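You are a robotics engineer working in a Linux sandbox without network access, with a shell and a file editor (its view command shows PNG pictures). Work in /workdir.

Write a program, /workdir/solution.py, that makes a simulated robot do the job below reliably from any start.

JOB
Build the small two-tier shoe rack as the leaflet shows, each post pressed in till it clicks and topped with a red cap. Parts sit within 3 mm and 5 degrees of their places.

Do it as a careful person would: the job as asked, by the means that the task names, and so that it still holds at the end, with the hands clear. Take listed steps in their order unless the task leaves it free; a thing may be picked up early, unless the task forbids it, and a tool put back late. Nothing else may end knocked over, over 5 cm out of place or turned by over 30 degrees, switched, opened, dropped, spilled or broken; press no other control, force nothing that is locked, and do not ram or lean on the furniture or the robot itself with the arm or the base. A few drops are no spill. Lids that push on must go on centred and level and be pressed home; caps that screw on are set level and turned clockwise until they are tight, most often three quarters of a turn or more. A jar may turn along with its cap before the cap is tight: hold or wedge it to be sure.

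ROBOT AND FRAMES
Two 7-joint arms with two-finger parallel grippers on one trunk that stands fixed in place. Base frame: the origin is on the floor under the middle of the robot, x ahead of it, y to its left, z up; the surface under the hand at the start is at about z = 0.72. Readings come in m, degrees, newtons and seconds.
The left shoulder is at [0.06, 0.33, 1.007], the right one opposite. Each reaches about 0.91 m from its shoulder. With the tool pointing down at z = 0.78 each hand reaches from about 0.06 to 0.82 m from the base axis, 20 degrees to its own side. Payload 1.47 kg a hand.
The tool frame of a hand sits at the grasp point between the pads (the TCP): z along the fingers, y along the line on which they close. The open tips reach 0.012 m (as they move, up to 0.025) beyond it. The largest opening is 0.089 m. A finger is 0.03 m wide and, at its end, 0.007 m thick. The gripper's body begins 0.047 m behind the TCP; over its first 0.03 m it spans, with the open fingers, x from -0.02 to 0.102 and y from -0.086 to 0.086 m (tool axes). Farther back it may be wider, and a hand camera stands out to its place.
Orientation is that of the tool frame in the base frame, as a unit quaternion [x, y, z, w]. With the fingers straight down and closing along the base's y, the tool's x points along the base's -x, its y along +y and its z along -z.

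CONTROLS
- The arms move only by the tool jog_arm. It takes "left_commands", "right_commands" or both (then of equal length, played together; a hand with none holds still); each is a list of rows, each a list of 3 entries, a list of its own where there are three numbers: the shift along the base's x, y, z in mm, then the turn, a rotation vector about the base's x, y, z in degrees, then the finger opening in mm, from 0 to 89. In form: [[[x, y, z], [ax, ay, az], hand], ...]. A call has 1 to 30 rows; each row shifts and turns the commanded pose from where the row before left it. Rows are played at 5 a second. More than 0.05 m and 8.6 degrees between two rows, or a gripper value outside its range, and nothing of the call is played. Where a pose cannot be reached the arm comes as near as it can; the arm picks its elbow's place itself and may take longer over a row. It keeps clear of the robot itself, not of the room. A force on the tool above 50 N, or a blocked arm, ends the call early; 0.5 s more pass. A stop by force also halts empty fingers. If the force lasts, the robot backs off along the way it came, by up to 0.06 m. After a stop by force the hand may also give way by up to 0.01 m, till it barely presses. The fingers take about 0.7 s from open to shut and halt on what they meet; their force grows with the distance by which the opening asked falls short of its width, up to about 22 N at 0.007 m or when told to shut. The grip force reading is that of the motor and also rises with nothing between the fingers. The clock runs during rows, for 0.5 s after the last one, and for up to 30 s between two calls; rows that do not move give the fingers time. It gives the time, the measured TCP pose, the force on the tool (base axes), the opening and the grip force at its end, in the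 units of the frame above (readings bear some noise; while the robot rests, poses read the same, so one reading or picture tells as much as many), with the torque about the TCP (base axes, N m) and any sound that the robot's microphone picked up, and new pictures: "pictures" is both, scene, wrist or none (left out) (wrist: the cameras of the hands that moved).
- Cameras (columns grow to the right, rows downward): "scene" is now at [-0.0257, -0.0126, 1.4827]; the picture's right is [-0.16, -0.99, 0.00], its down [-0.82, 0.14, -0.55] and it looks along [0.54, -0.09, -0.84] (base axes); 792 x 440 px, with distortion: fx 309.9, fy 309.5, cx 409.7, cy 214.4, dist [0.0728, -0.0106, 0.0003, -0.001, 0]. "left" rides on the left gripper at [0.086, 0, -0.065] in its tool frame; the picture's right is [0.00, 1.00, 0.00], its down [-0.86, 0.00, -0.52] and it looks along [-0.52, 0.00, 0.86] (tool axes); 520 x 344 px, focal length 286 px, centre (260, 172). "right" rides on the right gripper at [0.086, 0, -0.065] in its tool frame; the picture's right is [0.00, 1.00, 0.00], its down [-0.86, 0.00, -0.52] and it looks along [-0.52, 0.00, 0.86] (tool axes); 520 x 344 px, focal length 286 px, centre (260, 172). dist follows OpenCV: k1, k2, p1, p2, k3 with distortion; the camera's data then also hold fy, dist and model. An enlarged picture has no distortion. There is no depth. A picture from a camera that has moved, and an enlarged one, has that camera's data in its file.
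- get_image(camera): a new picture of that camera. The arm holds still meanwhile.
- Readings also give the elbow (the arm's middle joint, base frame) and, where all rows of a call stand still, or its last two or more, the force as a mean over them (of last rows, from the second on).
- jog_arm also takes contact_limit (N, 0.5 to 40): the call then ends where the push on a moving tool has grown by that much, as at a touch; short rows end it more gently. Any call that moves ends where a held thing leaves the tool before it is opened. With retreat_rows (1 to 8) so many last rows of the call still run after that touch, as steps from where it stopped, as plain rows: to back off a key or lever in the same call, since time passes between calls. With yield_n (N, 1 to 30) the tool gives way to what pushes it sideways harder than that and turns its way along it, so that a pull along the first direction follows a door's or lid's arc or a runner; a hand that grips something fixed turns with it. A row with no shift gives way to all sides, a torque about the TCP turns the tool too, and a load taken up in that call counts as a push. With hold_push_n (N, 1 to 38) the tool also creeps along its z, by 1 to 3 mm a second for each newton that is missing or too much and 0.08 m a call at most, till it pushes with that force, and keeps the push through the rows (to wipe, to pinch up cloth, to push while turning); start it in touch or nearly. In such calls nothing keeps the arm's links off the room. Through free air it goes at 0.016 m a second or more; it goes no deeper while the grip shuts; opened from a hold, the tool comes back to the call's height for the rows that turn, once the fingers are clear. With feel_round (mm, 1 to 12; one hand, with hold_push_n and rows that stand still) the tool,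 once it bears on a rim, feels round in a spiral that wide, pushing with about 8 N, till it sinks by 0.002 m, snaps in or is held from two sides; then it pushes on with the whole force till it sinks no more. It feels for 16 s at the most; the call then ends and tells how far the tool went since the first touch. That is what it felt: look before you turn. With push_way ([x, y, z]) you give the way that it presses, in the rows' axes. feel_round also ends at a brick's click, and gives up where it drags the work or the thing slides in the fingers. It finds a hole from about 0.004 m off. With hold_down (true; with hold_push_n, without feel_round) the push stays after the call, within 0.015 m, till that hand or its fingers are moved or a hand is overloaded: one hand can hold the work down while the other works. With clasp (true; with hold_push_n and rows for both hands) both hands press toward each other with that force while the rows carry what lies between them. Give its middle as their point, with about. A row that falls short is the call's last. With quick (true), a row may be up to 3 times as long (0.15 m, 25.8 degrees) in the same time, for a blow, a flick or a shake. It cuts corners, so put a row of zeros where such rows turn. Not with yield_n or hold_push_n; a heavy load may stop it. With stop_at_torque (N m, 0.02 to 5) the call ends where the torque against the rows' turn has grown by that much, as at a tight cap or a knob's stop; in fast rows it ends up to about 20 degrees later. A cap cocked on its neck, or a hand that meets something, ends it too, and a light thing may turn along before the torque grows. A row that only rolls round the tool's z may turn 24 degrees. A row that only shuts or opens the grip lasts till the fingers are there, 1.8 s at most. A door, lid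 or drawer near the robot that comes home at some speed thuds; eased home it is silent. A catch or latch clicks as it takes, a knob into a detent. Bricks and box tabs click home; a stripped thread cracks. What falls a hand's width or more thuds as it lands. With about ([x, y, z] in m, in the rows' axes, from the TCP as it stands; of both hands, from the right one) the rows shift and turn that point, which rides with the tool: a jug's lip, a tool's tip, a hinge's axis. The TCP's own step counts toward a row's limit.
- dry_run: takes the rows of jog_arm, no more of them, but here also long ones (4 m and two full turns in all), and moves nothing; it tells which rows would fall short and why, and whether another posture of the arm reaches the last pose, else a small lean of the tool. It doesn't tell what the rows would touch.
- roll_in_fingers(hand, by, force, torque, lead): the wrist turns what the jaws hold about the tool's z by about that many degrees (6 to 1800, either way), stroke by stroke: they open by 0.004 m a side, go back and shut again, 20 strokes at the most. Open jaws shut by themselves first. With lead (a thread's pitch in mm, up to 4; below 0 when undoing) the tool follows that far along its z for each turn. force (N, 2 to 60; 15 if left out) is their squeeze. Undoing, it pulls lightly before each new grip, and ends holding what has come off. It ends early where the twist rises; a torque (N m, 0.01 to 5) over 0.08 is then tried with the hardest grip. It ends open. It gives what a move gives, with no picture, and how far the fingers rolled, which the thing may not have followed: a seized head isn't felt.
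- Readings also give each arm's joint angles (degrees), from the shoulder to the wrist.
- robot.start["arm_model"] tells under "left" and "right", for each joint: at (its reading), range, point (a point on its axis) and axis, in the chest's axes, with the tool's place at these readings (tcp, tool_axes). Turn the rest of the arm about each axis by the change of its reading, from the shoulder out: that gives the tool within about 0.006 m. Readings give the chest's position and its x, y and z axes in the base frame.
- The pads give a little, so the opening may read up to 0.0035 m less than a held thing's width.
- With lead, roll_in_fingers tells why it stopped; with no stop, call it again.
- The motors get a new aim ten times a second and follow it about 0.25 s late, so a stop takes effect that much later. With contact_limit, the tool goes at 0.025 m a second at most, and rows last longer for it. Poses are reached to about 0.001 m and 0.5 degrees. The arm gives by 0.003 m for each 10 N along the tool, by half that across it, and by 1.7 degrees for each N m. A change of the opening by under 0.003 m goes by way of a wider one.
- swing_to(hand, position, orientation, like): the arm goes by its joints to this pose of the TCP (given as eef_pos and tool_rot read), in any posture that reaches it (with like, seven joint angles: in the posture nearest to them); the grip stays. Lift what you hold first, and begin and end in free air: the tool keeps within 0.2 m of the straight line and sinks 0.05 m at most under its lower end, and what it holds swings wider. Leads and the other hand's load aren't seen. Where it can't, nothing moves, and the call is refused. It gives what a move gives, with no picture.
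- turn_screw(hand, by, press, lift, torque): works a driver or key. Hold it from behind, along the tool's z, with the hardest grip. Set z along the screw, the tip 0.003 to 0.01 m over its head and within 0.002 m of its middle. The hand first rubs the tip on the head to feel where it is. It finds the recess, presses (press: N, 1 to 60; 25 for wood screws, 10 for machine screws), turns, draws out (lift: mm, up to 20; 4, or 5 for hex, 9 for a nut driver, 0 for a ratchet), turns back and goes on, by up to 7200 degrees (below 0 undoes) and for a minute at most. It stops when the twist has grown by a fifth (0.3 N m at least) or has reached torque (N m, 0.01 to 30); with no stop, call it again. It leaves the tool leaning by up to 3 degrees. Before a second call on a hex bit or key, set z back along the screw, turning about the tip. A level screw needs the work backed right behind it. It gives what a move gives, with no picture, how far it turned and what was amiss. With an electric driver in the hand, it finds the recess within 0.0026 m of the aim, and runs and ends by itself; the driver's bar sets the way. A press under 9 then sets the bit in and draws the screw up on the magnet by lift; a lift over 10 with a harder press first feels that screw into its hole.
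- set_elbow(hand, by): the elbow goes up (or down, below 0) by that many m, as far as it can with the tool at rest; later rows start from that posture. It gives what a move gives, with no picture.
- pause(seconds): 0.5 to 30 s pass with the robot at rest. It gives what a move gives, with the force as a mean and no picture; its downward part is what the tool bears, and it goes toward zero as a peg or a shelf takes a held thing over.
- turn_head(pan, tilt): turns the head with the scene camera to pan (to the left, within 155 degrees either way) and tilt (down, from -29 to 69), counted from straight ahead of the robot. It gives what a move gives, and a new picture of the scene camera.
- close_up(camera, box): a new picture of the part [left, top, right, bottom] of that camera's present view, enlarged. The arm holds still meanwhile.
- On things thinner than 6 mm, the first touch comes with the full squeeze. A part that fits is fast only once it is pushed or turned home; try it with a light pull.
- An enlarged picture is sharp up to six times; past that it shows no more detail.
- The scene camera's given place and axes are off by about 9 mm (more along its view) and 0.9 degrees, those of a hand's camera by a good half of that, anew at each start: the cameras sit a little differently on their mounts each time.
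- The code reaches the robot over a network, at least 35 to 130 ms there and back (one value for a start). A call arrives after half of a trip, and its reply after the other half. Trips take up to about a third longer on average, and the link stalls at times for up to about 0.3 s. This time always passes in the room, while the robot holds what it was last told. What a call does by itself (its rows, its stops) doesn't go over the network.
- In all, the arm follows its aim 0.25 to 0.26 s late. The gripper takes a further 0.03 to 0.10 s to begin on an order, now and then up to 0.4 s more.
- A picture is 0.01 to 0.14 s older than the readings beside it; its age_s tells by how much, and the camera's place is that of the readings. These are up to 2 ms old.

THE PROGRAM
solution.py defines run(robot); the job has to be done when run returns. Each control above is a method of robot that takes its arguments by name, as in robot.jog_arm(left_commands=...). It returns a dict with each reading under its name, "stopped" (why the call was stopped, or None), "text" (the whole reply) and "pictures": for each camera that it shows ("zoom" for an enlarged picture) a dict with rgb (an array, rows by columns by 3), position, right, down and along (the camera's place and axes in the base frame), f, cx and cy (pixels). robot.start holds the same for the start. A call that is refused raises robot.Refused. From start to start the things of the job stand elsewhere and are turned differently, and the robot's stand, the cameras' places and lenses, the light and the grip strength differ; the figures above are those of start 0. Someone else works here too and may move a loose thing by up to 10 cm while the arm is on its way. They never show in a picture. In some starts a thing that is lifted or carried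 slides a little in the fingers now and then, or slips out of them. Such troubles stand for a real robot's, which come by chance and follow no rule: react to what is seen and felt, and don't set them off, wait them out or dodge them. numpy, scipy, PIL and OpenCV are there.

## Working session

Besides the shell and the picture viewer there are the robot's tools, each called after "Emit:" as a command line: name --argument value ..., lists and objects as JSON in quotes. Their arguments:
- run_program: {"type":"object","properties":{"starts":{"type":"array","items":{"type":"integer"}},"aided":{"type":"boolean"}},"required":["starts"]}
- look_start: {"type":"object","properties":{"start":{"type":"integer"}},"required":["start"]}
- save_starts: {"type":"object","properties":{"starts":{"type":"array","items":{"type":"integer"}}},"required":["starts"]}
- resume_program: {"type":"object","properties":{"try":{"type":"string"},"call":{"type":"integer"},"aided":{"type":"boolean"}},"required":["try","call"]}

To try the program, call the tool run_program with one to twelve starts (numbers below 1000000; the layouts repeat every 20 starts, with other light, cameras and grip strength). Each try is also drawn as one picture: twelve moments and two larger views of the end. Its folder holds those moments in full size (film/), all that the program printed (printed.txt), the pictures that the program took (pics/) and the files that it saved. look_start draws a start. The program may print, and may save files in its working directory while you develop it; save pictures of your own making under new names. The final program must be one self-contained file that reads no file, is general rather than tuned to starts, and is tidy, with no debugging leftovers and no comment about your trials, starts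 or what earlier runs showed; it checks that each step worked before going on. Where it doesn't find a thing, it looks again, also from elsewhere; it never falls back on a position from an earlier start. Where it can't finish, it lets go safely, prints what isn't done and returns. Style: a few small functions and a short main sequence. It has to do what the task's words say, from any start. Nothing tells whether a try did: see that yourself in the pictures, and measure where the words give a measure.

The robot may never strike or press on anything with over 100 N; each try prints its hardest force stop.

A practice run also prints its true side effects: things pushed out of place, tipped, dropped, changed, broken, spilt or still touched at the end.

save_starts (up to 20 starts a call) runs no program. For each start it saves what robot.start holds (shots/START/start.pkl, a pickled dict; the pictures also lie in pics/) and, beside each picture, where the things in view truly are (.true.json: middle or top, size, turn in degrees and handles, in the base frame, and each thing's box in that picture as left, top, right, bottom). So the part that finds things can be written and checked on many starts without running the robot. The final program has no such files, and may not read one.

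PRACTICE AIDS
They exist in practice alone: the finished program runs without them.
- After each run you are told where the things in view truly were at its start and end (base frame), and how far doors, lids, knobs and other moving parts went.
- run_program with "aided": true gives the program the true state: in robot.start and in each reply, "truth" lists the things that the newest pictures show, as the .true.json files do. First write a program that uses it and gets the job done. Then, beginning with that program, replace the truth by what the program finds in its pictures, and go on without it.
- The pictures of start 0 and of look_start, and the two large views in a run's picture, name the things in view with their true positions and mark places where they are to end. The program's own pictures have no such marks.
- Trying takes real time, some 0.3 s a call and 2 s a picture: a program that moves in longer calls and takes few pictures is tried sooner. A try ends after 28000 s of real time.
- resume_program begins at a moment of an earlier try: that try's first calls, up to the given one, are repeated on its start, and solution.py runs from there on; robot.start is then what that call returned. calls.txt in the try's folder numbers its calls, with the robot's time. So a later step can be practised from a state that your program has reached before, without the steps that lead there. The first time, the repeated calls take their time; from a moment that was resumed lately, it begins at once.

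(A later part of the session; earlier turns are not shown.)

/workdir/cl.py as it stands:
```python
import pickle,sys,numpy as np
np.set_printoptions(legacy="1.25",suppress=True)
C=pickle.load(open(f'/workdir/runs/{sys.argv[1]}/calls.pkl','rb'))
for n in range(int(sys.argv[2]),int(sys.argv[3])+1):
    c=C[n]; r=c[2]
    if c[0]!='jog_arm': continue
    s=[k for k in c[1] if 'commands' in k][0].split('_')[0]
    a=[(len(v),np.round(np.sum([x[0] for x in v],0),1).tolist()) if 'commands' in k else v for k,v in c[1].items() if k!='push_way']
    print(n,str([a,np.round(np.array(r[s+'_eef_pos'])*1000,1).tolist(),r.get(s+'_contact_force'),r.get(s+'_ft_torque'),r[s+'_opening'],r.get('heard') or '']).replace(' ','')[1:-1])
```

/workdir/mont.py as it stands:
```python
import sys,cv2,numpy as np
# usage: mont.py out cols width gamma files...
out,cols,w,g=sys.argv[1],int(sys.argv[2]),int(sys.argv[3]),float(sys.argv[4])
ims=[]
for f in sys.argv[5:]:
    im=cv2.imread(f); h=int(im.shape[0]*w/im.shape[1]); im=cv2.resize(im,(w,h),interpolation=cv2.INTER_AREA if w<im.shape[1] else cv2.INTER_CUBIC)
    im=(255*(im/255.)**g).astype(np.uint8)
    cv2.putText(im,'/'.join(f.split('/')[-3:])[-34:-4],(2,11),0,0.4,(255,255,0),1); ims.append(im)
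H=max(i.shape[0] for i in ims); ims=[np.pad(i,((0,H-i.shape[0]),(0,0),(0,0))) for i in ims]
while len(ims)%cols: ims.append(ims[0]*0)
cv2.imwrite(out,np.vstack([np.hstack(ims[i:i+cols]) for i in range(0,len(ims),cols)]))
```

```bash
cd /workdir && R=runs/034_start66; python3 mont.py m.jpg 3 640 0.7 $R/dbg_243_held0.jpg $R/dbg_243_held1.jpg $R/v/242_zoom.jpg $R/dbg_294_look0.jpg $R/dbg_294_look1.jpg $R/dbg_301_last0.jpg && echo ok; python3 cl.py 034_start66 299 308
```

```text
ok
299 [(1,[-0.2,-0.3,-0.0])],[487.7,25.8,810.9],[0.2,-0.7,0.5],[0.0,-0.02,0.01],0.032,''
300 [(1,[-0.1,0.1,-0.2])],[488.0,26.1,811.4],[-0.5,0.4,-0.3],[0.01,-0.01,0.0],0.032,''
302 [(11,[0.0,0.0,-30.0]),4],[487.8,26.5,781.0],[-0.3,-0.1,-0.1],[0.03,0.0,0.0],0.032,''
303 [(2,[0.0,0.0,0.0])],[487.9,26.5,781.0],[0.7,-0.3,-0.3],[0.03,-0.04,0.0],0.0218,''
304 [(2,[0.0,0.0,0.0])],[487.9,26.5,781.1],[0.5,0.3,0.0],[0.0,-0.02,0.0],0.0325,''
305 [(6,[-0.3,-0.5,43.5])],[487.1,26.0,823.5],[0.0,-0.6,-0.6],[0.01,0.01,-0.01],0.0325,''
306 [(6,[0.5,-0.0,146.0])],[487.9,24.4,969.7],[0.0,0.1,-1.0],[-0.02,0.02,0.0],0.0325,''
307 [(2,[0.0,0.0,0.0])],[488.0,24.4,969.6],[-0.5,-0.1,0.3],[-0.02,-0.03,-0.01],0.0325,''
308 [(30,[-223.1,558.4,75.4])],[265.1,584.1,1044.6],[-0.3,-0.7,0.2],[0.0,0.02,0.01],0.0325,''
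```

View /workdir/m.jpg

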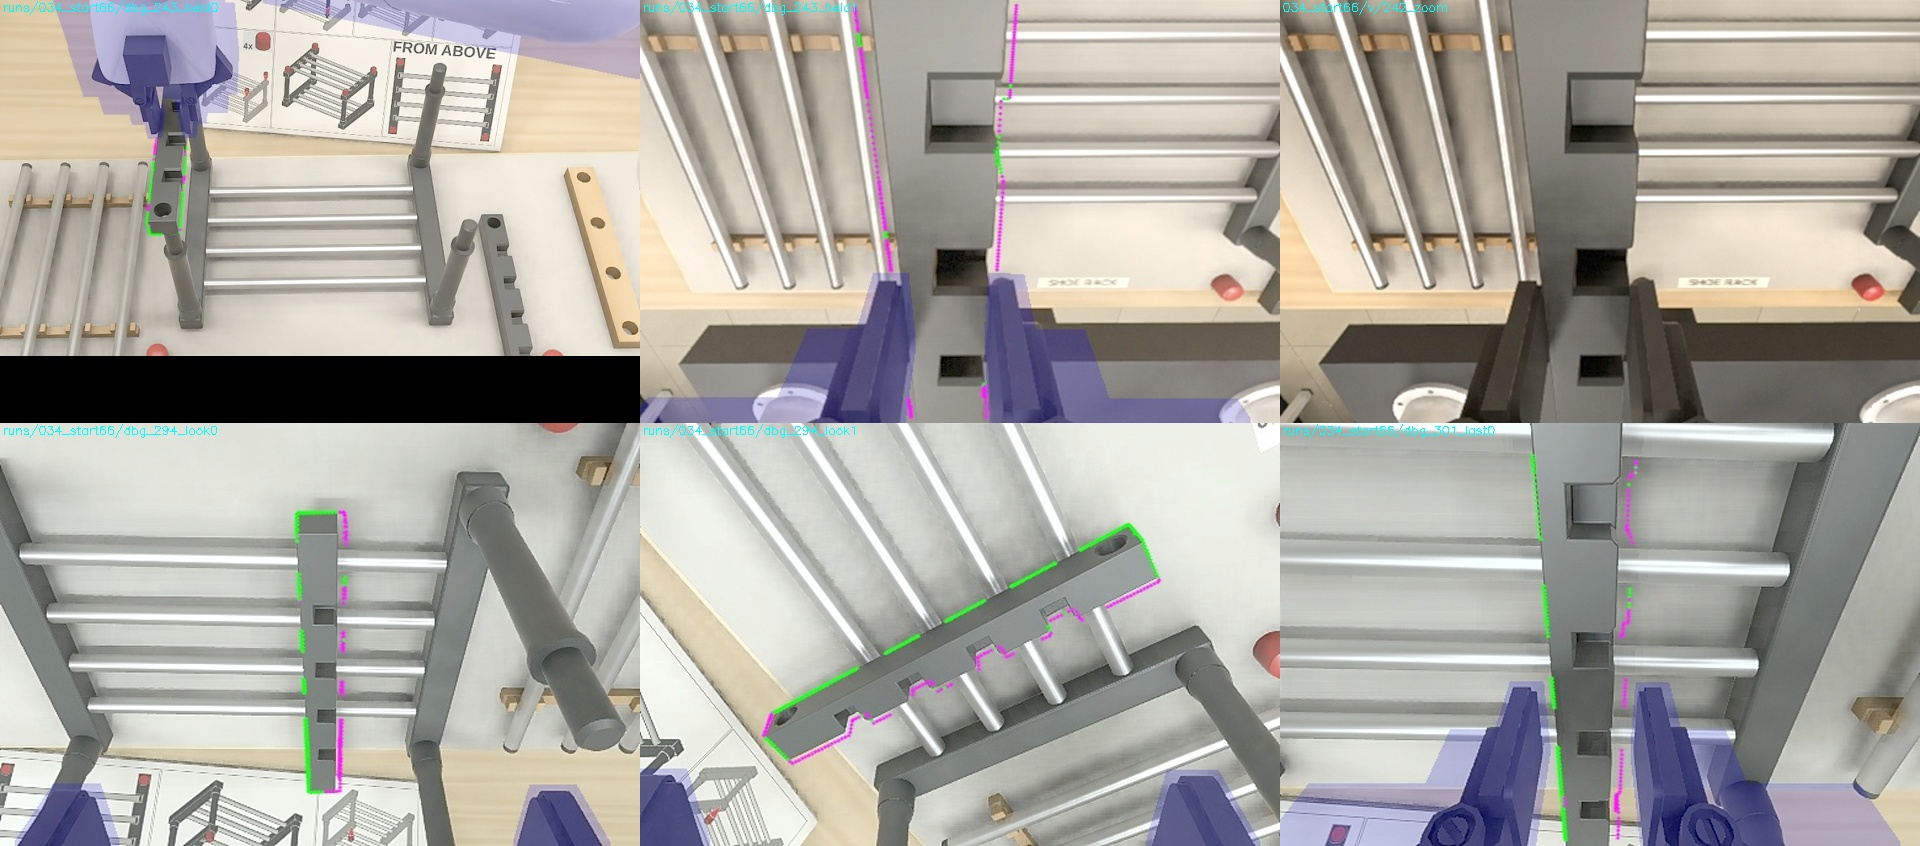

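```bash
cd /workdir && cat > t31.py <<'E'
import glob,re,collections
n=0; slid=collections.defaultdict(list); held=collections.Counter()
for d in sorted(glob.glob('runs/0*')):
    if int(d[5:8])<15: continue
    try: L=open(d+'/log.txt').read().split('\n')
    except Exception: continue
    kind=None; forced=False; first=False; n+=1
    for i,l in enumerate(L):
        m=re.search(r'PICK (\w+)',l)
        if m: kind=m.group(1); forced=False; first=True; p=l; pi=i; held[kind]+=1
        if 'DROP' in l: forced=True
        m=re.search(r'held .*slid \[([^]]*)\] (\S+)',l)
        if m and first:
            v=[float(x) for x in m.group(1).split(',')]; first=False
            if max(abs(v[0]),abs(v[2]))>4 and float(re.search(r'look ([\d.]+)',p).group(1))>.8: slid[kind].append((d[5:].replace('_start','/'),v[0],v[2],m.group(2)))
        if 'not in the fingers' in l and not forced and float(re.search(r'look ([\d.]+)',p).group(1))>.8: print(d[5:],kind,' | '.join(re.sub(r'\s+',' ',x)[:60] for x in L[pi+1:i] if 'short' not in x)[:200])
print(n,held)
for k,v in slid.items(): print(k,len(v),v)
E
python3 t31.py
```

```text
016_start12 rail 214 310 picked last 0.96 0.0258 J[10,-22,2,138,1,64,11] | 215 312 ! jog_arm heard: thud | stopped in row 4 (right hand
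016_start12 cap 
021_start40 post 190 297 picked last 0.96 0.0191 J[-6,5,14,111,-1,64,99] | 191 300 ! jog_arm heard: thud | 192 302 ! jog_arm heard: thud | stopped in row 3 (right hand | 195 304 SETBACK the hand did not get where it s
021_start57 rod 380 603 picked last 0.98 0.0123 J[-9,-7,1,124,0,63,-8] | 381 606 ! jog_arm heard: thud | stopped in row 8 (left hand)
023_start67 rod 
023_start67 rod 
023_start67 rod 
023_start67 rod 
023_start68 rail 313 557 ! jog_arm stopped in row 1 (left hand): the held thi
023_start69 rail 269 431 ! jog_arm stopped in row 7 (right hand): the held th
024_start72 rail 189 281 ! jog_arm heard: thud
024_start76 rail 228 354 picked last 0.92 0.0255 J[29,0,-14,117,0,63,15] | 229 356 ! jog_arm heard: thud | stopped in row 3 (right hand
025_start90 rail 225 329 ! jog_arm heard: thud
025_start98 rail 245 386 ! jog_arm stopped in row 7 (left hand): the held thi
028_start88 post  56 122 picked last 0.94 0.0149 J[49,52,36,46,-28,89,29] |  60 125 held 0.97 0.90 slid [-0.3, -0.2, -0.5] -0.2 yaw135 t |  64 130 LETGO (post, 0)
028_start88 rail 214 358 picked last 0.92 0.0258 J[27,26,34,86,-15,72,63] | 218 360 held 0.95 0.89 slid [1.7, 0.1, 0.7] -0.2 yaw180 tilt | 223 365 LETGO (rail, 0)
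028_start88 rod 305 495 picked last 0.98 0.0124 J[-5,-28,4,143,2,65,-3] | 308 498 held 0.91 slid [1.0, -0.2, -0.3] -0.1 yaw90 tilt0 J[ | 313 503 LETGO (rod, 0)
028_start93 post 506 1189 ! jog_arm stops so far: 2, the hardest at 62 N | 507 1191 ! jog_arm stops so far: 2, the hardest at 62 N | 508 1191 ! jog_arm stops so far: 2, the hardest at 62 N | 509 1192 ! jog_arm stops s
028_start95 post 105 197 picked last 0.99 0.0148 J[47,32,23,75,-13,75,10] | 109 200 held 0.94 0.96 slid [0.5, -0.1, -0.3] -0.2 yaw135 ti | 114 204 LETGO (post, 1)
028_start95 rail 267 430 picked last 0.96 0.026 J[28,-6,-4,124,0,62,24] | 271 431 held 0.77 0.81 slid [0.6, 0.1, 0.7] -0.6 yaw181 tilt | 276 438 LETGO (rail, 1)
030_start89 post 110 215 picked last 0.98 0.0149 J[-4,6,5,110,-1,65,1] | 114 218 held 0.93 0.24 slid [-0.6, 0.1, 0.6] -0.1 yaw150 til | 119 224 LETGO (post, 1)
030_start89 rail 299 536 picked last 0.85 0.026 J[8,43,2,55,-1,82,8] | 303 538 held 0.97 0.84 slid [0.5, 0.1, 0.7] -0.3 yaw180 tilt | 308 542 LETGO (rail, 1)
030_start89 rod 388 668 picked last 1.00 0.0122 J[-2,11,1,102,0,66,-1] | 391 671 held 1.00 slid [0.1, -0.2, -0.1] -0.2 yaw90 tilt-0 r | 393 673 LETGO (rod, 1)
030_start89 cap 537 898 picked last 0.96 0.0235 J[-7,-3,36,120,2,63,-136] | 541 903 held 1.00 0.98 slid [0.3, 0.1, -0.1] 0.0 yaw180 tilt | 546 908 LETGO (cap, 1)
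030_start93 post 110 216 picked last 0.96 0.0145 J[-3,6,4,110,-1,65,1] | 114 219 held 0.82 0.97 slid [-0.1, -0.5, 0.4] -0.1 yaw225 ti | 119 224 LETGO (post, 1)
030_start93 rail 275 469 picked last 0.90 0.0259 J[12,19,2,92,-1,69,15] | 279 475 held 0.95 0.96 slid [-1.6, 0.1, 0.3] 0.2 yaw0 tilt1  | 284 480 LETGO (rail, 1)
030_start93 rod 366 615 picked last 1.00 0.0121 J[-2,11,2,103,-1,66,0] | 369 618 held 0.93 slid [0.4, -0.2, -0.2] -0.1 yaw90 tilt-0 r | 373 623 LETGO (rod, 1)
031_start113 cap 468 697 ! jog_arm heard: thud, thud, thud | stopped in row 8
033_start115 rail 225 354 ! jog_arm stopped in row 7 (right hand): the held th
034_start61 rod 
034_start61 rod 
034_start61 rod 
034_start61 rod 
034_start64 rail 191 306 ! jog_arm stopped in row 4 (left hand): the held thi
034_start66 rail 239 342 picked last 0.96 0.0259 J[6,6,-23,110,3,64,-13] | 243 345 held 0.79 0.14 slid [-4.1, 0.2, 9.8] 0.5 yaw180 tilt | 249 353 touch 960.0 5 | 251 356 pressed on 6.0 {'slide': array([-0.00152, -0.00
034_start70 rail 248 357 ! jog_arm stopped in row 7 (left hand): the held thi
98 Counter({'post': 404, 'rod': 363, 'cap': 317, 'rail': 239})
rod 5 [('016/12', -0.1, 4.7, '0.4'), ('024/70', 0.1, 6.1, '-0.3'), ('024/72', 0.2, 5.9, '0.2'), ('034/61', -27.8, 38.9, '-13.7'), ('034/68', -0.5, 4.9, '0.6')]
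cap 3 [('016/14', -0.6, -4.3, '-0.2'), ('024/76', 0.8, -4.8, '-0.0'), ('025/98', -1.0, -8.3, '-1.2')]
post 5 [('023/68', -1.4, 8.2, '-4.3'), ('024/70', -7.3, -5.1, '0.2'), ('024/74', -1.4, 5.2, '0.2'), ('024/85', -1.9, -7.8, '-7.6'), ('034/61', -2.3, 5.6, '-0.4')]
rail 3 [('025/82', -0.3, 4.1, '0.5'), ('031/113', -0.4, 4.3, '-0.3'), ('034/66', -4.1, 9.8, '0.5')]
```

```bash
cd /workdir && ./lg.sh 034_start67 190 260 14 | grep -v short;  ./lg.sh 034_start61 290 620 70 | grep -v -E "short|picked|held 0.9|set True"; ls runs/034_start67 | grep look | tail -24 | head -6;  ls runs/034_start63 | grep -E "dbg_(37|38|39)"; cat off.py
```

```text
== runs/034_start67
192 298 picked last 0.96 0.0262
194 303 DROP rail 3 1.0 [1.0,138.5,237.0]
195 304 SETBACK a rail is not in the fingers
203 319 FELT rail False 910.0
208 337 survey right +rail[179,-300]-90 missing [0,0,0,0]
212 345 PICK rail 0 right 2.08 [469,-226,742] az-1.7 el0 yaw178 tilt-0 look 0.84 
223 360 picked last 0.90 0.026
227 366 held 0.82 0.93 slid [-1.8,-0.0,0.7] 0.1 yaw360 tilt0
241 385 set True [-0.7,-0.1,-0.4] F[1.6,0.4,6.2] conf 0.97 rack [-0.6,0.5]
245 392 SETBACK a rail shows no notches
245 392 [179,-300,742] az-89.8 el0 look 0.39 
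250 397 survey scene +rail[526,108]14 missing [0,0,0,0]
== runs/034_start61
292 480 ! jog_arm heard: thud
293 481 DROP rod 3 0.3 [-4.9,202.0,236.5]
294 482 SETBACK a rod is not in the fingers
304 501 FELT rod False 910.4
322 590 survey left +rod[470,279] missing [0,0,0,0]
326 607 PICK rod 0 left 0.79 [440,436,748] az-0.0 el0 yaw180 tilt-0 look 0.81 
358 652 PICK rod 1 left 1.17 [440,486,747] az-0.2 el0 yaw180 tilt-0 look 0.84 
390 698 PICK rod 2 left 1.21 [440,333,747] az-0.0 el0 yaw180 tilt-0 roll10 look 0.85 
422 741 SETBACK a rod is not where it was
422 741 [470,279,738] az0.4 el-0 look 0.58 
425 750 review ro0.68 ro0.64 ro0.46
426 750 survey scene +rod[467,283] missing [0,0,0,0]
431 759 PICK rod 3 left 6.74 [470,279,738] az0.5 el0 yaw5 tilt12 roll-20 via [396,470,737] az-90.1 el-0 look 0.89 
443 807 SETBACK a rod is not in the fingers
445 811 review ro0.64 ro0.68 ro0.50
447 811 survey scene +rod[467,291] missing [0,0,0,0]
451 837 PICK rod 3 left 6.19 [470,289,738] az-0.5 el1 yaw171 tilt24 roll18 look 0.67 
464 887 SETBACK a rod is not in the fingers
467 891 review ro0.68 ro0.61 ro0.61
468 891 survey scene +rod[469,284] missing [0,0,0,0]
473 900 SETBACK a rod is not where it was
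473 900 [469,284,747] az1.7 el2 look 0.14 
475 906 review ro0.67 ro0.61 ro0.64
476 906 survey scene +rod[461,279] missing [0,0,0,0]
481 927 PICK rod 3 left 6.25 [471,279,737] az-0.7 el0 yaw175 tilt12 roll20 via [396,470,737] az-90.1 el-0 look 0.90 
494 978 SETBACK a rod is not in the fingers
496 980 review ro0.64 ro0.64 ro0.61
497 980 survey scene +rod[491,272] missing [0,0,0,0]
502 991 SETBACK a rod is not where it was
502 991 [491,272,747] az1.4 el1 look 0.04 
504 995 review ro0.64 ro0.64 ro0.64
505 995 survey scene +rod[462,278] missing [0,0,0,0]
510 1014 SETBACK a rod is not where it was
510 1014 [462,278,759] az3.0 el-0 look 0.06 
513 1019 review ro0.64 ro0.64 ro0.64
514 1019 survey scene +rod[474,270] missing [0,0,0,0]
519 1036 SETBACK a rod is not where it was
519 1036 [474,270,751] az176.0 el-6 look 0.17 
521 1040 review ro0.64 ro0.61 ro0.64
522 1040 survey scene +rod[491,272] missing [0,0,0,0]
527 1051 SETBACK a rod is not where it was
527 1051 [491,272,747] az1.3 el1 look 0.02 
530 1056 review ro0.64 ro0.61 ro0.64
531 1056 survey scene +rod[474,270] missing [0,0,0,0]
536 1077 PICK rod 3 left 6.00 [473,280,737] az-179.6 el-0 yaw9 tilt24 roll-18 via [396,470,737] az-90.1 el-0 look 0.88 
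549 1127 SETBACK a rod is not in the fingers
552 1132 review ro0.64 ro0.61 ro0.64
554 1132 survey scene +rod[469,296] missing [0,0,0,0]
558 1156 PICK rod 3 left 2.76 [471,295,737] az175.9 el-0 yaw172 tilt12 roll20 look 0.86 
571 1178 SETBACK a rod is not in the fingers
dbg_254_look0.jpg
dbg_254_look1.jpg
dbg_264_look0.jpg
dbg_264_look1.jpg
dbg_272_look0.jpg
dbg_272_look1.jpg
dbg_376_survey0.jpg
dbg_377_survey0.jpg
dbg_379_survey0.jpg
dbg_381_survey0.jpg
dbg_383_survey0.jpg
dbg_385_survey0.jpg
dbg_389_survey0.jpg
dbg_391_survey0.jpg
dbg_393_survey0.jpg
dbg_395_survey0.jpg
dbg_397_survey0.jpg
dbg_399_survey0.jpg
"""Offline replay helpers."""
import pickle,sys,time,wrap,rack
from wrap import *
wrap.OUT=sys.stdout; wrap.DIR='/tmp'; install()
class Run:
    def __init__(s,name):
        s.d='/workdir/runs/'+name; s.C=pickle.load(open(s.d+'/calls.pkl','rb'))
    def reply(s,n):
        r=dict(s.C[n][2]); r['pictures']={k:dict(v,rgb=cv2.imread(f'{s.d}/v/{n:03d}_{k}.jpg')[...,::-1].copy()) for k,v in (r.get('pictures') or {}).items()}
        return r
    def at(s,n,state=None):
        """A builder as it was just before call n, whose robot replays the calls from n on."""
        class Rb:
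            start=s.reply(0); Refused=RuntimeError; k=n
            def __getattr__(r,name):
                def f(**a):
                    while s.C[r.k][0]!=name: r.k+=1
                    r.k+=1; wrap.N[0]=r.k-1; return s.reply(r.k-1)
                return f
        b=Builder(Rb())
        for i in range(1,n):
            b.rig.readings.update(s.C[i][2])
            if s.C[i][0]=='turn_head': b.rig.pictures.update(s.reply(i)['pictures'])
            if 'truth' in s.C[i][2] and s.C[i][2].get('pictures'): TRUTH['t']=s.C[i][2]['truth']
        restore(b,s.C[state or n][3]); return b
    def view(s,n,b=None):
        b=b or s.at(n); b.rig.robot.k=n; return b.rig.view(s.C[n][1]['camera'],[(0.5,0,.7),(.4,.1,.7)])
```

```bash
cd /workdir && python3 cl.py 034_start61 436 443; R=runs/034_start61; python3 mont.py m.jpg 3 640 0.7 $R/dbg_431_look0.jpg $R/dbg_431_look1.jpg runs/034_start63/dbg_377_survey0.jpg runs/034_start67/dbg_254_look0.jpg runs/034_start67/dbg_254_look1.jpg runs/034_start63/dbg_391_survey0.jpg && echo ok
```

```text
436 [(1,[0.1,-0.3,0.9])],[606.7,289.8,794.2],[-0.4,0.3,-0.1],[-0.01,0.01,0.0],0.0255,''
438 [(11,[0.0,0.0,-30.0]),4],[607.0,291.5,765.0],[0.0,-0.6,0.7],[0.0,-0.01,-0.03],0.0255,''
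439 [(2,[0.0,0.0,0.0])],[608.0,291.6,767.5],[-0.3,-0.3,2.9],[0.0,-0.03,-0.01],0.0,''
440 [(2,[0.0,0.0,0.0])],[607.1,290.3,765.6],[-0.7,-0.7,0.5],[0.0,-0.01,-0.03],0.0259,''
441 [(3,[-0.5,-0.1,20.7])],[605.6,289.8,787.1],[0.6,0.0,-0.4],[-0.01,0.04,0.02],0.0259,''
442 [(9,[41.7,73.1,193.6])],[648.1,362.6,979.1],[0.2,-0.6,0.2],[-0.02,0.03,0.0],0.0259,''
443 [(2,[0.0,0.0,0.0])],[648.1,362.2,979.1],[-0.6,0.4,-0.1],[0.02,0.02,-0.01],0.0259,''
ok
```

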